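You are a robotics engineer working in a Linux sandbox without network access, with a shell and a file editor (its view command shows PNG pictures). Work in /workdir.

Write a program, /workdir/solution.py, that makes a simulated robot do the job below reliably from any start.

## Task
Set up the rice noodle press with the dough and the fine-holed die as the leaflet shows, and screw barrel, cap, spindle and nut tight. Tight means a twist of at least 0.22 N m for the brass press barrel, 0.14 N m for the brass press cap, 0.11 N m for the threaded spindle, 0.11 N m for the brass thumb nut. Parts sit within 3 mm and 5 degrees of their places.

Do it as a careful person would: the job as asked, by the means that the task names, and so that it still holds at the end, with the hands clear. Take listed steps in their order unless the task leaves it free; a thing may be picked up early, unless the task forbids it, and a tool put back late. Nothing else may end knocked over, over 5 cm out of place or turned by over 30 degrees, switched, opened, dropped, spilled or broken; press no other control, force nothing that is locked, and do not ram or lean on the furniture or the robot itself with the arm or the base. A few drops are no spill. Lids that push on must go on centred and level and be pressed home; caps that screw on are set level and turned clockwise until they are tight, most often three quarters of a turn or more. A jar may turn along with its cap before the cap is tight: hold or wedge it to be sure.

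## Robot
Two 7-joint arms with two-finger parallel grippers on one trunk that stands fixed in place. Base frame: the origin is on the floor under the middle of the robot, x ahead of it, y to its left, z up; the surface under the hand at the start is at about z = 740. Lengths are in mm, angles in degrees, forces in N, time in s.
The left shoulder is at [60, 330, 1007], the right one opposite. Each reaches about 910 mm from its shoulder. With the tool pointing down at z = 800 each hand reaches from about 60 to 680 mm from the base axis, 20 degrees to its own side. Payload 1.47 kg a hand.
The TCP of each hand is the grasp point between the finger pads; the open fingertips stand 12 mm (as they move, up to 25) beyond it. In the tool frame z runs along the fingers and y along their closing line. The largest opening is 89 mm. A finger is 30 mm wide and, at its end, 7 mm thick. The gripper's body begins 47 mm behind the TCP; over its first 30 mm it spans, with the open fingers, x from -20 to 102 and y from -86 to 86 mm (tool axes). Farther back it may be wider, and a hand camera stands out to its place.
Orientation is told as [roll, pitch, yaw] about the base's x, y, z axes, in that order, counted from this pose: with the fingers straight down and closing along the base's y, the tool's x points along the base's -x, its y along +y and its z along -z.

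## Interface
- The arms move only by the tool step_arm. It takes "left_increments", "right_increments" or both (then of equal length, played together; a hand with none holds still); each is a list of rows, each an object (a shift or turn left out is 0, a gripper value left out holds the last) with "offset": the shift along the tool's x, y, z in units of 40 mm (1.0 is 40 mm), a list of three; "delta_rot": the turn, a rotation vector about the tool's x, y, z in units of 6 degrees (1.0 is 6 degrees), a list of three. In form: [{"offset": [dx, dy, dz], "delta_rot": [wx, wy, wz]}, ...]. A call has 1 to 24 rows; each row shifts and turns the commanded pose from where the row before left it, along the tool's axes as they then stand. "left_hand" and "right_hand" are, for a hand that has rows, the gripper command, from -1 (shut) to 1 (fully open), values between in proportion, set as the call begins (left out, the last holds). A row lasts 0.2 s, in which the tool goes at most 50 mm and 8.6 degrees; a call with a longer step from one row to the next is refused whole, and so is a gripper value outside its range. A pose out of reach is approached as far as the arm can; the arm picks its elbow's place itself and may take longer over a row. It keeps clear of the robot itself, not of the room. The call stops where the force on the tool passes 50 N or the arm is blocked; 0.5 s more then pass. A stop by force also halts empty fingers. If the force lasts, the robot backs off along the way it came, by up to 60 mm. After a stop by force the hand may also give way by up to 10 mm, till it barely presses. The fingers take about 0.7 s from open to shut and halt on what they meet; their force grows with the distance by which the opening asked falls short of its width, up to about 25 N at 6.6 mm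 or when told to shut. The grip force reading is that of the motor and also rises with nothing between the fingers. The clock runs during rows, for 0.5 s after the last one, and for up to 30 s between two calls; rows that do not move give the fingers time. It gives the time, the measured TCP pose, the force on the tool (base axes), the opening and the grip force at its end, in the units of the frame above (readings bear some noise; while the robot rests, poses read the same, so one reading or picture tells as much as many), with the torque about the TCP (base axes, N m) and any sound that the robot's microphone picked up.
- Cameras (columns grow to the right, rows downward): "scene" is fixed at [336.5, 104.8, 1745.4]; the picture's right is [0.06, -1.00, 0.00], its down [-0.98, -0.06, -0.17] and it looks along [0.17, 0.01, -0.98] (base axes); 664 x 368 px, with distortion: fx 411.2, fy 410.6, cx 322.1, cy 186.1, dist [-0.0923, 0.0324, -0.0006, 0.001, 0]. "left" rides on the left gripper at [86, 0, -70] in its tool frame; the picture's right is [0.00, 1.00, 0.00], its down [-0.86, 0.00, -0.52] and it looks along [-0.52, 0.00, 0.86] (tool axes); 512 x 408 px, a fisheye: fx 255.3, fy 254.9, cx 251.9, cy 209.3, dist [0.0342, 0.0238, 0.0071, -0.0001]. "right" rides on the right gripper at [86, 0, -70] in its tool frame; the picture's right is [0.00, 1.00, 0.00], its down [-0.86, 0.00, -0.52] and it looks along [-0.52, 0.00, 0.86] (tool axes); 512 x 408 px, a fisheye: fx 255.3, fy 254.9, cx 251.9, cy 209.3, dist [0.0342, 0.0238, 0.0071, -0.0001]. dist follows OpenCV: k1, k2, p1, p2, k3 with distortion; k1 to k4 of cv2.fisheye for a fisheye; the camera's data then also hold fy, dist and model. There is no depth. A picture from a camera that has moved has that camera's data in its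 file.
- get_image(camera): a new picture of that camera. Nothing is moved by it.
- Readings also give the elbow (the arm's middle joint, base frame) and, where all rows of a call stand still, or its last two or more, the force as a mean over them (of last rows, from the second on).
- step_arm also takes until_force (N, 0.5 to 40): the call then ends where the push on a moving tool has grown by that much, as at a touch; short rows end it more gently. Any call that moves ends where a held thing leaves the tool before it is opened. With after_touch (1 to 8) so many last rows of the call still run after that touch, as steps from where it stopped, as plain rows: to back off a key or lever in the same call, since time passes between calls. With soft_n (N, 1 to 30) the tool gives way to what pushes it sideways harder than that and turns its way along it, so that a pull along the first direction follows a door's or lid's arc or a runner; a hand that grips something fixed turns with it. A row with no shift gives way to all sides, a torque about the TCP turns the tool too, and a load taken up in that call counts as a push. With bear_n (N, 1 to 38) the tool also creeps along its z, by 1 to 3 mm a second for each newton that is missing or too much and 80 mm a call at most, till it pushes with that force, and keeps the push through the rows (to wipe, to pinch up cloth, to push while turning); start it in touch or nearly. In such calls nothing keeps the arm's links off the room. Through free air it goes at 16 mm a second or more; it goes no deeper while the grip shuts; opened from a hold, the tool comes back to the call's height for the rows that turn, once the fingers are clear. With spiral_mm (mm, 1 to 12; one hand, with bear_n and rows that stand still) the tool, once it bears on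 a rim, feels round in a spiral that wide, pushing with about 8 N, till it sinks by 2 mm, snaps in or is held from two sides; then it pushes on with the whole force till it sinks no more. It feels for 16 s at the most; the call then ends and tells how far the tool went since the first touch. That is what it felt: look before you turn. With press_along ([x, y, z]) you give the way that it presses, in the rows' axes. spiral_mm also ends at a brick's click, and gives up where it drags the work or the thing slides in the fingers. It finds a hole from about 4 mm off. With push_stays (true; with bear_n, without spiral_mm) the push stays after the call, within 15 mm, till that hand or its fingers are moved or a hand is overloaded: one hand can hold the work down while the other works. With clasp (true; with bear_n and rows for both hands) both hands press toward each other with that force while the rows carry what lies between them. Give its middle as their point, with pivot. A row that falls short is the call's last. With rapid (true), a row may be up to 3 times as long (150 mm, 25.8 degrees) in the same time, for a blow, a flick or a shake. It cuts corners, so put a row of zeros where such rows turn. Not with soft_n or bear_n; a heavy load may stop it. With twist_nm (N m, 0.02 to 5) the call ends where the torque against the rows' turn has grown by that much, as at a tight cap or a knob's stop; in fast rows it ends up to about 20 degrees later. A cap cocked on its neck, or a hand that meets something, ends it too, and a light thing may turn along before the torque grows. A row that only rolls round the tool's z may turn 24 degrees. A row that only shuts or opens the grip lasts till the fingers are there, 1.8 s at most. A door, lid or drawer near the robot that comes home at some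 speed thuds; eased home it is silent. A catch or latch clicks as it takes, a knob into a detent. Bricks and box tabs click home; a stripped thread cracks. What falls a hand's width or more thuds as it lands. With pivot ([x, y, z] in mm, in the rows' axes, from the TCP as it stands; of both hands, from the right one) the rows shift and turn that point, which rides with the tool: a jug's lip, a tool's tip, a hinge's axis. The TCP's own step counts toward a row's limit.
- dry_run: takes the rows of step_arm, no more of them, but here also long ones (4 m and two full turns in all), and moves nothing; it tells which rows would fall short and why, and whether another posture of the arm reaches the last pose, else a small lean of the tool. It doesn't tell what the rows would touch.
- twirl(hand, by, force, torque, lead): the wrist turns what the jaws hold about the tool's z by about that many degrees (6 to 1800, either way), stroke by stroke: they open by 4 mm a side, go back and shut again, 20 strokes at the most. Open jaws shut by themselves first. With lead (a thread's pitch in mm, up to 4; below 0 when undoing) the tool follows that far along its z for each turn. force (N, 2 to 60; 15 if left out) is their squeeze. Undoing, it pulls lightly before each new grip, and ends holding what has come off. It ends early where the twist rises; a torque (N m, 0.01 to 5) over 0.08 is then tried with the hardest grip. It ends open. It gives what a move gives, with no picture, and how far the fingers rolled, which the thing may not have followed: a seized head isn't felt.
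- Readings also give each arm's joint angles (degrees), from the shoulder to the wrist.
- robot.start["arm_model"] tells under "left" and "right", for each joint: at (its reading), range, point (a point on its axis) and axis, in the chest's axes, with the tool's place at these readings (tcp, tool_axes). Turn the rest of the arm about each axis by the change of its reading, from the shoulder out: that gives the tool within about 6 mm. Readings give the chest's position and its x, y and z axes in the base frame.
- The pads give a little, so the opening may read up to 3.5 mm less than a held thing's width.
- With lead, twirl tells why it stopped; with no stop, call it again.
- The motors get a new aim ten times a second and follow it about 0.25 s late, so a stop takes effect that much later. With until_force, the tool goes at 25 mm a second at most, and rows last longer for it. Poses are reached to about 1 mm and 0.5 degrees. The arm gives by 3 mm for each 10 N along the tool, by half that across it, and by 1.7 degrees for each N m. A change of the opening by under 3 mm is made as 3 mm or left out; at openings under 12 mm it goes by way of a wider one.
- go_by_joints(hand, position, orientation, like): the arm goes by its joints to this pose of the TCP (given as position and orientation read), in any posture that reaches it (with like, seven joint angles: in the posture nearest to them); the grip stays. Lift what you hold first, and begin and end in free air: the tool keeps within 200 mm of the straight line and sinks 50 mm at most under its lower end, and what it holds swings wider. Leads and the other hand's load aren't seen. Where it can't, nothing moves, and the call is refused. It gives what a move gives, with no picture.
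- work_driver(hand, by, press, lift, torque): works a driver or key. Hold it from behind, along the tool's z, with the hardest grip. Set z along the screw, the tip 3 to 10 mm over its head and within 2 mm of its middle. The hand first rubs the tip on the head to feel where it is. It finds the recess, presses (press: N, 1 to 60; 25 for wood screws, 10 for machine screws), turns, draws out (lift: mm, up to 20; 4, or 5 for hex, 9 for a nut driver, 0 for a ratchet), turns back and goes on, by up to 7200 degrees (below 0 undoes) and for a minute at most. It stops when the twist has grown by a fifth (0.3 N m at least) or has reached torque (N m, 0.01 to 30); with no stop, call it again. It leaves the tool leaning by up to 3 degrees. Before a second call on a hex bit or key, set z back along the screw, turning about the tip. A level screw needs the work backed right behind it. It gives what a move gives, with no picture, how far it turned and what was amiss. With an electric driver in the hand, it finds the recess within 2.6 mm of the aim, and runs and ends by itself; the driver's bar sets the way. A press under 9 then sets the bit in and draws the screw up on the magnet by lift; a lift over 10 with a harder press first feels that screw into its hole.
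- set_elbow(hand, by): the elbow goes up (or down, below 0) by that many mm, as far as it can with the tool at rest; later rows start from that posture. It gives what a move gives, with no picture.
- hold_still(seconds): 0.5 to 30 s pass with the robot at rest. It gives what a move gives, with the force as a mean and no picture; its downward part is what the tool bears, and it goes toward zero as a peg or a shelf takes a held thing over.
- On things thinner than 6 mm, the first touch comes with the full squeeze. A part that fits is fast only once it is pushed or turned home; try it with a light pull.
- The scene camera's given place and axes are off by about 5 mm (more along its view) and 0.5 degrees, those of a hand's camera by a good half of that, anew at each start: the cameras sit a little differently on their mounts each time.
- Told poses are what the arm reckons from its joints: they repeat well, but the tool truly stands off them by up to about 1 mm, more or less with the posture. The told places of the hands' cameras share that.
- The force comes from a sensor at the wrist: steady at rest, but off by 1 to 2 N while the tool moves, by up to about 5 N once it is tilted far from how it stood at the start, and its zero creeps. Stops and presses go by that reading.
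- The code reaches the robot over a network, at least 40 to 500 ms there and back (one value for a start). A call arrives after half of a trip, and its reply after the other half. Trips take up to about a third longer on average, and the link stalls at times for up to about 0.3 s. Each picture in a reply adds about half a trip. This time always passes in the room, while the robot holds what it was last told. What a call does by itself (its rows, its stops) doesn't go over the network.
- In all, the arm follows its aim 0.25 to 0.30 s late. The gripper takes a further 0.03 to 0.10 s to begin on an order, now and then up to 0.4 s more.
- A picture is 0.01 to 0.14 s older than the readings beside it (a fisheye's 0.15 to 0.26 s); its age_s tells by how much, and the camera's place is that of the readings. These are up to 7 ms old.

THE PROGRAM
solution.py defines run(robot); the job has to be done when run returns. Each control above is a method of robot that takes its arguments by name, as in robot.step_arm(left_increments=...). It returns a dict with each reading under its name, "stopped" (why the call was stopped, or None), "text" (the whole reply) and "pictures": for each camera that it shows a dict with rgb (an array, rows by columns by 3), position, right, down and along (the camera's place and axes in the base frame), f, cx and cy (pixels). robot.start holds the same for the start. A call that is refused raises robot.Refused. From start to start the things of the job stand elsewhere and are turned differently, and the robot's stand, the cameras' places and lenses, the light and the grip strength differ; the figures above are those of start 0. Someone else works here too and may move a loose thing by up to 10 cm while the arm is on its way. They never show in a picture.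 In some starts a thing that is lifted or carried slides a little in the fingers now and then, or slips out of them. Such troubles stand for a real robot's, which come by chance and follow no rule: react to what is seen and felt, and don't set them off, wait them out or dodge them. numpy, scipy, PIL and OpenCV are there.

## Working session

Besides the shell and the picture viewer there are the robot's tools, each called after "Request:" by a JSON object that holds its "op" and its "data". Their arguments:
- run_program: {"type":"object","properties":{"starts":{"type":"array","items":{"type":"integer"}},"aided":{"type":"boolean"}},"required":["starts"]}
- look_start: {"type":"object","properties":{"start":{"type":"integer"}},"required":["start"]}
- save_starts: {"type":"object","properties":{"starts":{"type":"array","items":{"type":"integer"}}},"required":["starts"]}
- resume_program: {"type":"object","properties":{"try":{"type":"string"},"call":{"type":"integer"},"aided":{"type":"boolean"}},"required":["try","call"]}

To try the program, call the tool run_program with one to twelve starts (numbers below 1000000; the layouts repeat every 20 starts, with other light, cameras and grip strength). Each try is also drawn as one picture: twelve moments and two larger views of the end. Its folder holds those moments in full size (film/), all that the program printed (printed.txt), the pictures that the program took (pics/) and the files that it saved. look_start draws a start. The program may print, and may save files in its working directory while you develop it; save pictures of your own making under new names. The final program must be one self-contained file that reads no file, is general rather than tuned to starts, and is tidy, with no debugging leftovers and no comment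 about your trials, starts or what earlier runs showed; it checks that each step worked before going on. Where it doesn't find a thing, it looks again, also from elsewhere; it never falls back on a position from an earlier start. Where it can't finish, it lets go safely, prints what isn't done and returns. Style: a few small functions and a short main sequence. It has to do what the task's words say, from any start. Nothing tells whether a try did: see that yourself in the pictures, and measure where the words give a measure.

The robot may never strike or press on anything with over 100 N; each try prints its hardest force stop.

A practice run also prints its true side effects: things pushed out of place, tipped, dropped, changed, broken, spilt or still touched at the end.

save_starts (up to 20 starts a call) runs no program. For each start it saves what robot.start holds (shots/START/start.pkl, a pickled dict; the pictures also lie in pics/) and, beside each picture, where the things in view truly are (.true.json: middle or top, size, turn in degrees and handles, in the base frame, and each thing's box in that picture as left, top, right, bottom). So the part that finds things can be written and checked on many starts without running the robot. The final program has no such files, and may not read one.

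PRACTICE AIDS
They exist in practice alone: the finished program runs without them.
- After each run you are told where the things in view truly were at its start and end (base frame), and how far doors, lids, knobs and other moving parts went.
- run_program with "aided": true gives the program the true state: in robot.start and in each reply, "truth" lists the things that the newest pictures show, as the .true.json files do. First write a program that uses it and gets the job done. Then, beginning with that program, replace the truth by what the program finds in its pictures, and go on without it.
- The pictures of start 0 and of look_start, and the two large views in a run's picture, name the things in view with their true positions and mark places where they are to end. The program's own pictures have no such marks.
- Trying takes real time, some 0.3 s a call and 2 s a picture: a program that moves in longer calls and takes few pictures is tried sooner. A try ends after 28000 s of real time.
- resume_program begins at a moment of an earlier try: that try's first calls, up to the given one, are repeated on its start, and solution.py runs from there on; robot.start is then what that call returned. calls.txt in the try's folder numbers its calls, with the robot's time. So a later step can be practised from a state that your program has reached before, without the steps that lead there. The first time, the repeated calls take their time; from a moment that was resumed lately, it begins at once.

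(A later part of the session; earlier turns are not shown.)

View /workdir/tmp/b1.png

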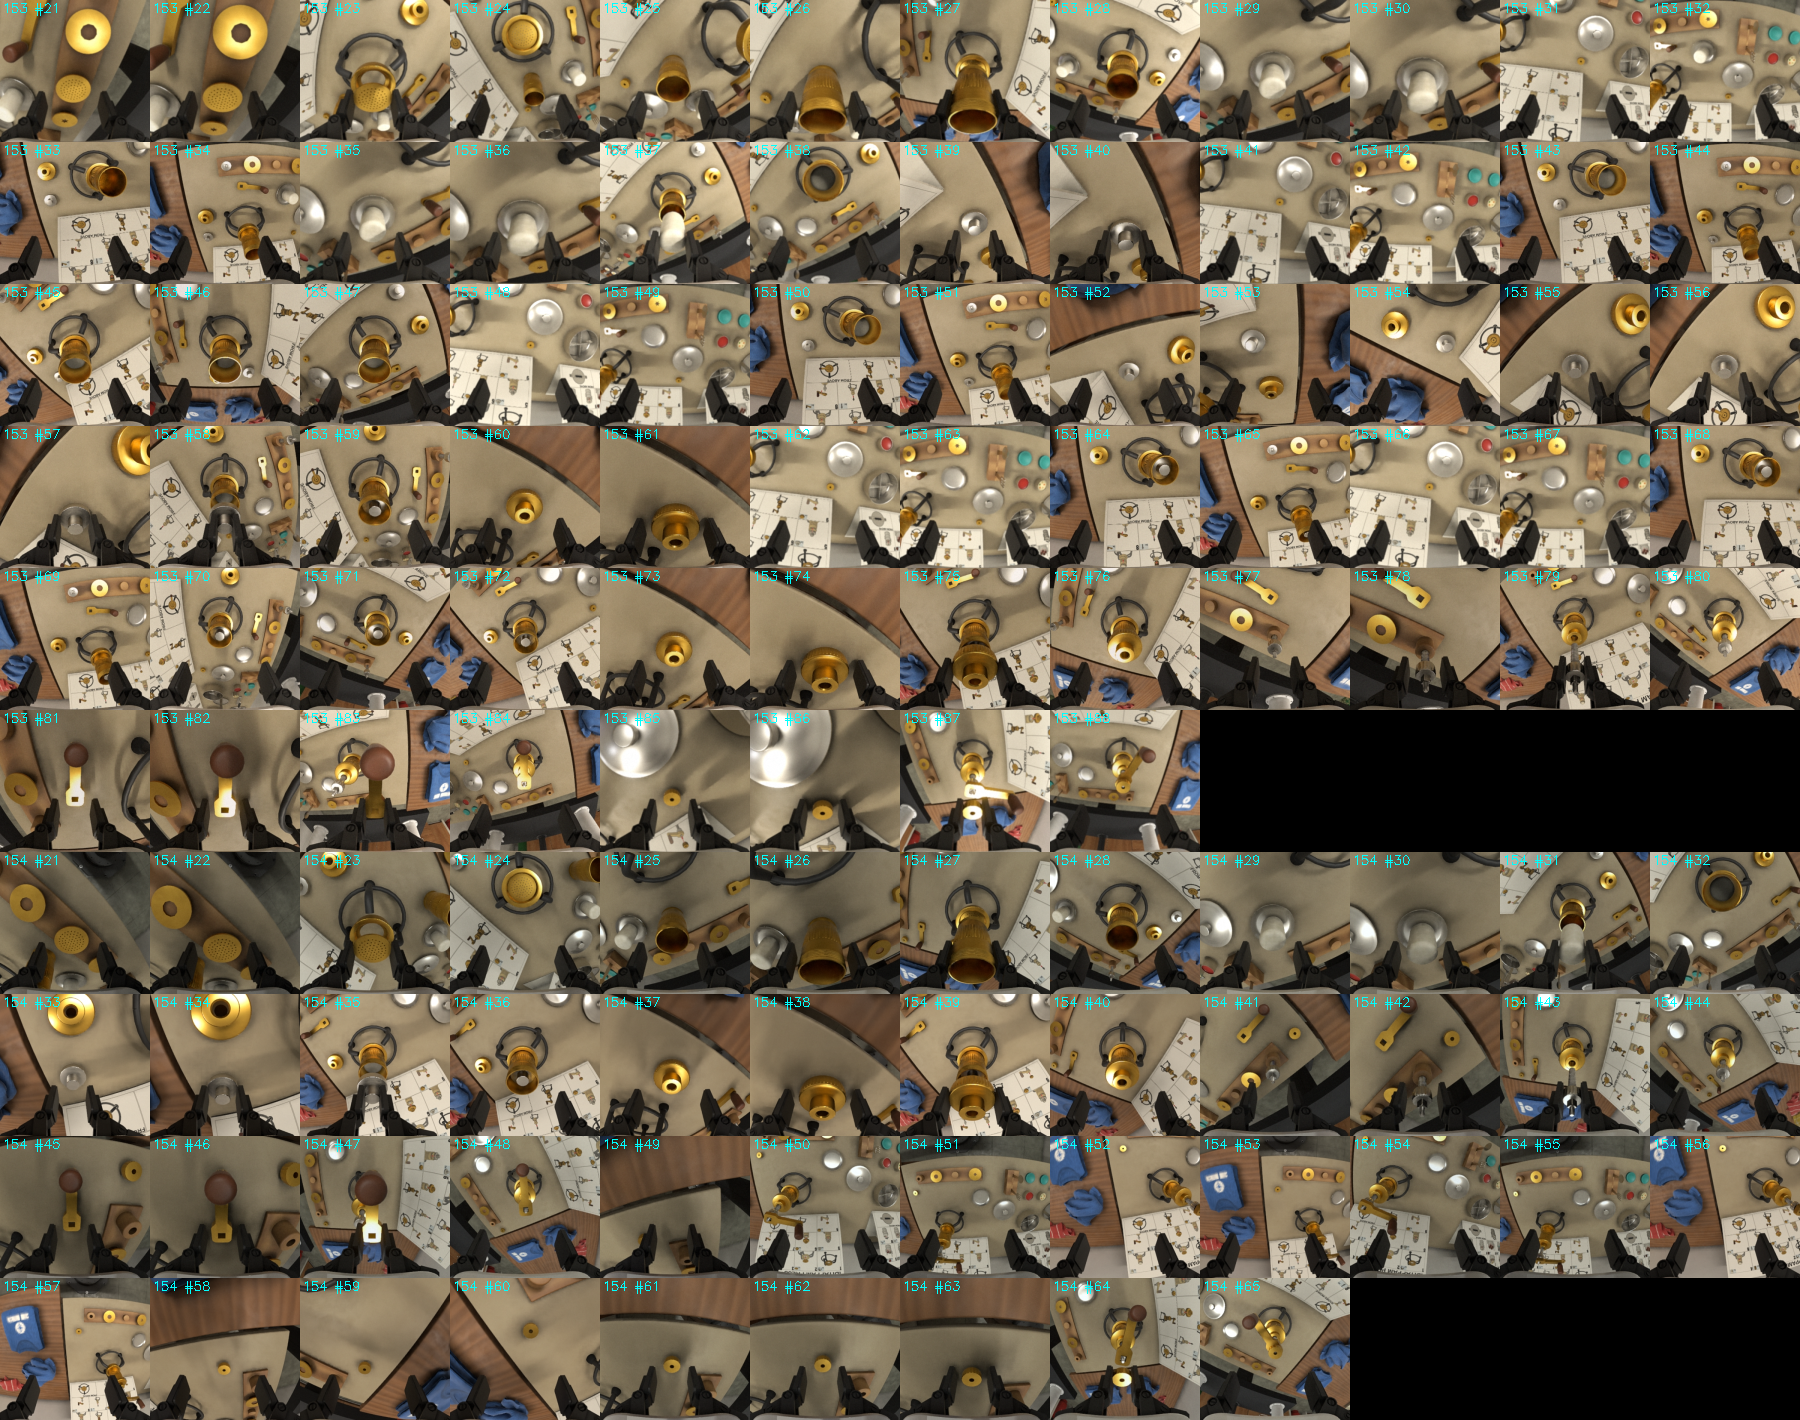

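View /workdir/tmp/b2.png

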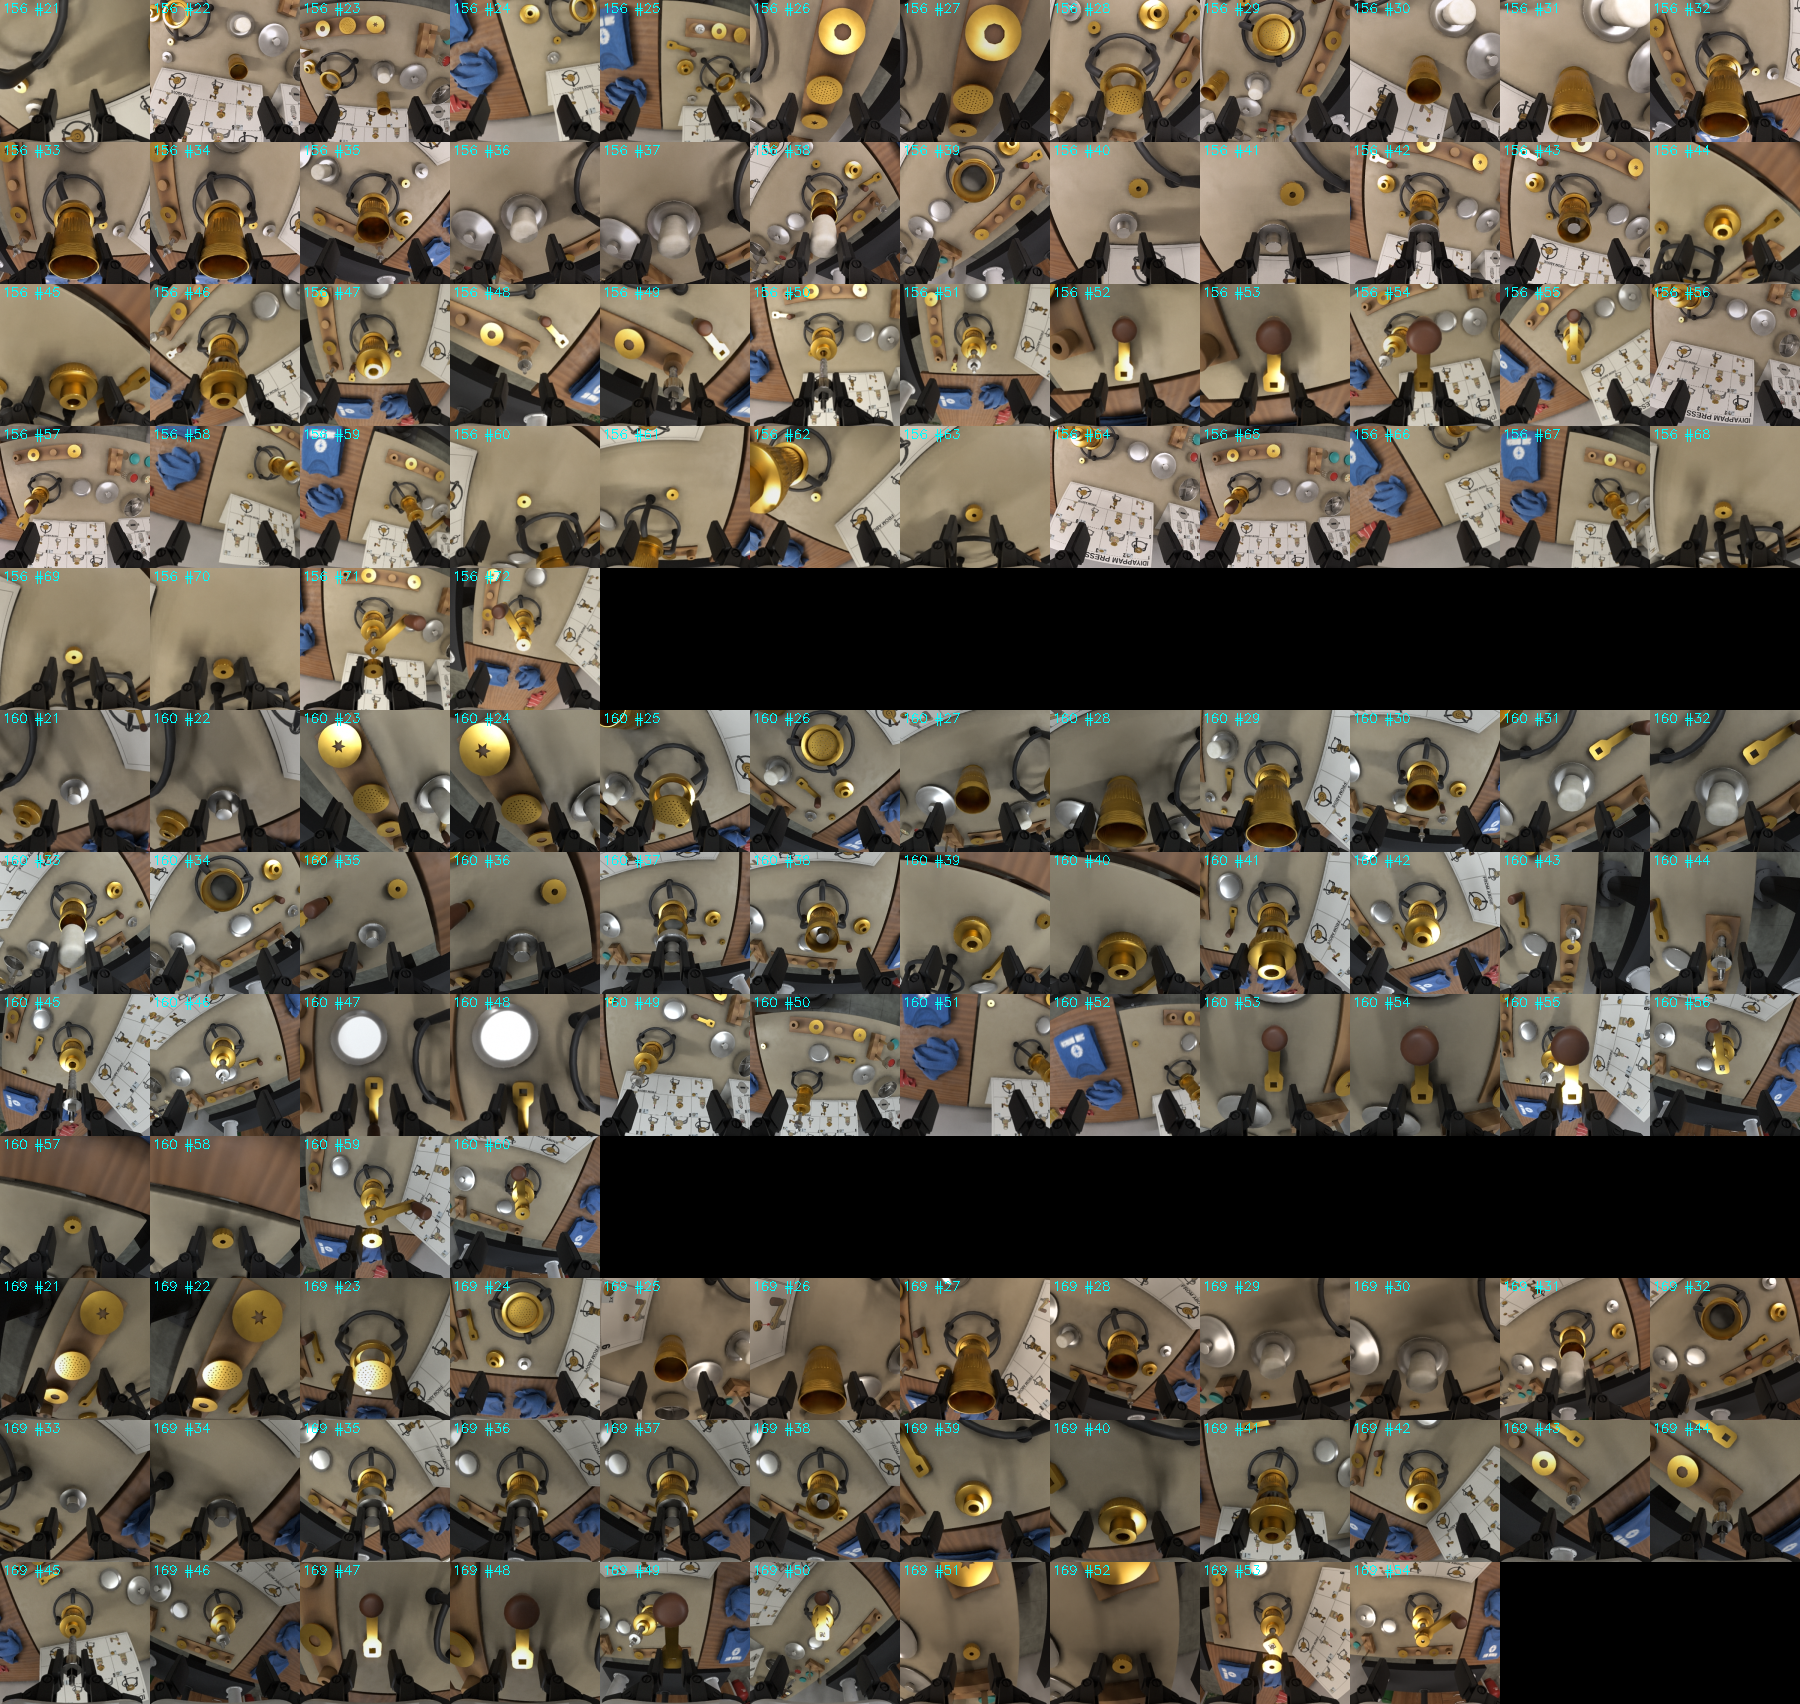

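```bash
cd /workdir; python - <<'E'
import glob,cv2,numpy as np
rows=[]
runs=[('039',125,(24,32,36)),('039',144,(24,32,36)),('039',145,(24,32,36)),('039',146,(24,32,36)),('039',151,(24,32,36)),
('044',155,(24,32,36)),('044',157,(24,32,36)),('044',158,(24,32,36)),('044',159,(24,32,36)),
('039',149,(24,25,32,33,36,37,38,39,40,41,42)),('044',161,(24,26,27,32,33,34,35,36,37,38,39)),('044',163,(24,26,27,32,33,34,35,36,37,38,39))]
ims=[]
for r,s,idx in runs:
    F=sorted(glob.glob(f'runs/{r}_start{s}/pics/*.png'))
    for i in (*idx,len(F)-1):
        im=cv2.resize(cv2.imread(F[i])[0:300,106:406],(150,150),interpolation=cv2.INTER_AREA); cv2.putText(im,f'{s} #{i}',(2,12),0,.42,(255,255,0),1); ims.append(im)
cv2.imwrite('tmp/hidden2.png',np.vstack([np.hstack(ims[i:i+12]) for i in range(0,len(ims),12)]))
for run,ns in (('044_start153',(30,36,40,57,61,74)),('044_start160',(48,))):
    n=2;t0=0;out={}
    for l in (l.split() for l in open(f'runs/{run}/calls.txt')):
        if l[3]=='get_image': n+=1
        if n in ns: out.setdefault(n,[]).append(f'{l[0]}:{float(l[1])-t0:.1f}')
        t0=float(l[1])
    for k,v in out.items(): print(run,k,' '.join(v))
E
cmp solution.py runs/044_start153/solution.py && echo "solution.py is the tested file"; grep -nE "open\(|imread|np\.load|pickle|truth|print\(" solution.py; awk 'length>120' solution.py | wc -l
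```

```text
044_start153 30 148:0.2 149:0.8 150:1.8 151:0.8 152:0.8 153:1.8 154:1.9 155:2.6 156:7.0 157:0.8 158:3.6 159:1.8 160:1.4 161:4.1 162:0.9
044_start153 36 184:0.1 185:0.9 186:1.2 187:0.8 188:0.9 189:1.8 190:2.6 191:1.5
044_start153 40 213:0.1 214:0.8 215:1.3 216:1.4 217:1.0 218:2.4 219:6.0 220:0.8
044_start153 57 291:0.1 292:0.9 293:1.2 294:1.9 295:1.6 296:0.8
044_start153 61 320:0.2 321:0.8 322:1.1 323:1.0 324:1.0 325:1.0 326:1.7 327:1.5 328:1.2 329:2.3 330:2.6 331:0.9
044_start153 74 378:0.1 379:0.9 380:1.5 381:1.8 382:5.5 383:1.7 384:0.8
044_start160 48 353:0.5 354:1.3 355:1.4 356:1.3 357:1.3 358:2.8 359:2.9 360:12.0 361:1.2 362:3.9 363:1.4 364:3.4 365:5.0 366:5.4 367:1.2
solution.py is the tested file
1393:        print(f"Not fitted: {', '.join(order[len(bench.fitted):])} ({trouble}).")
0
```

View /workdir/tmp/hidden2.png

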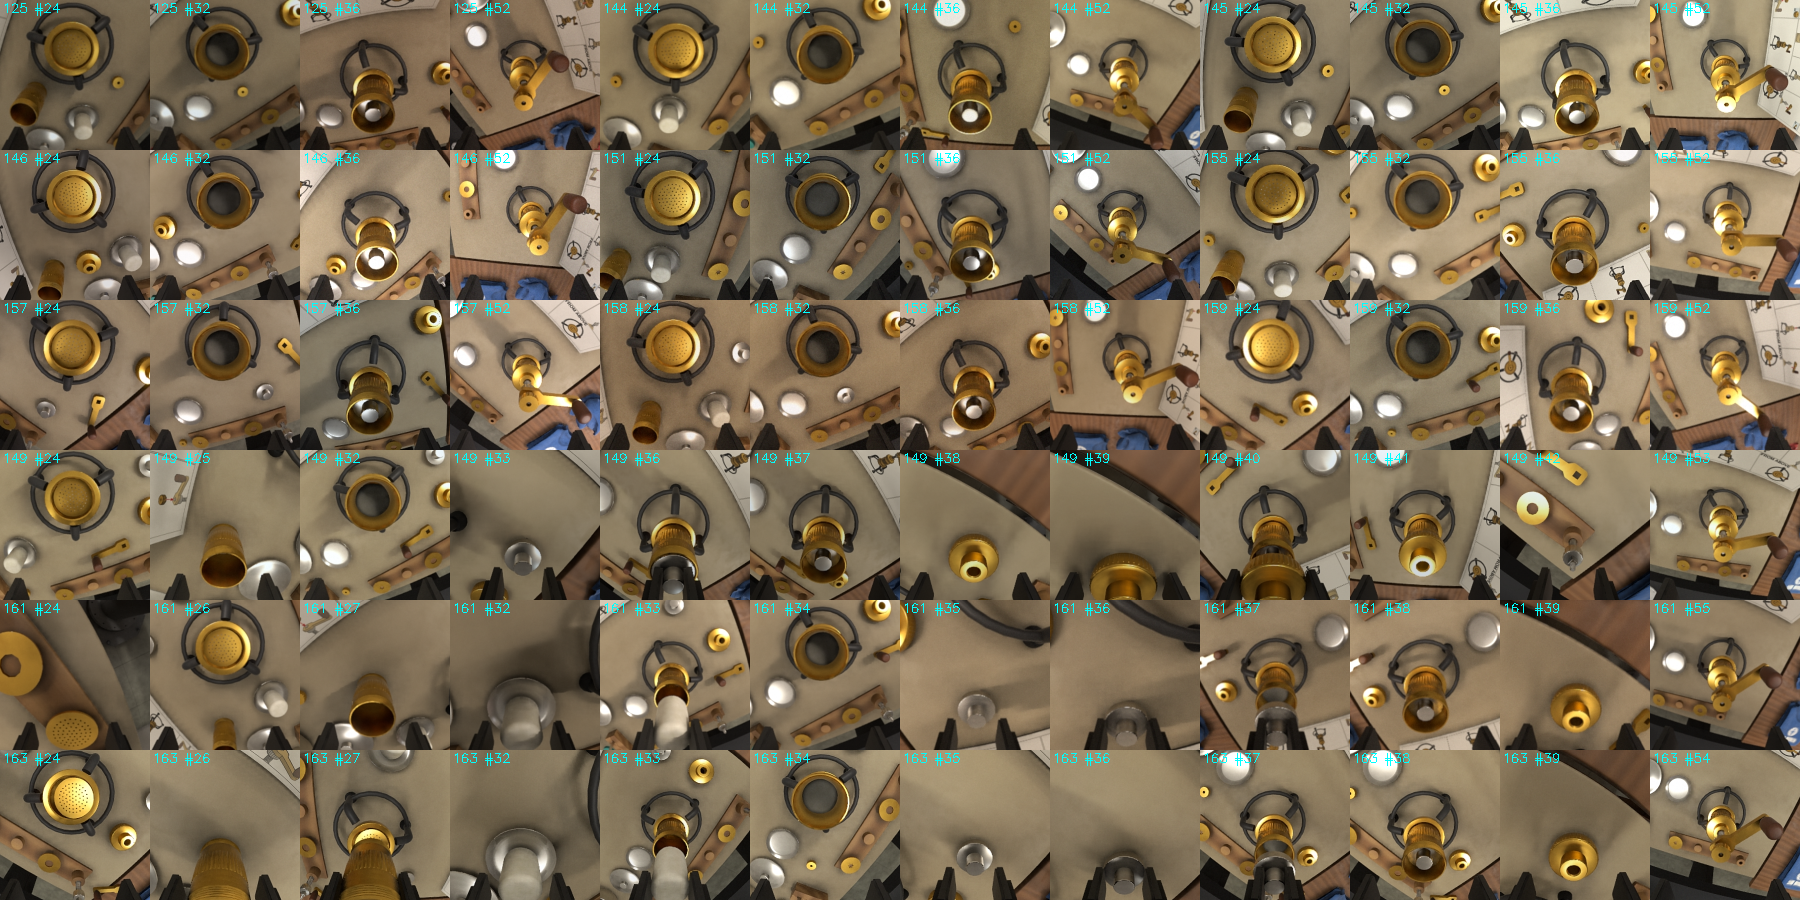

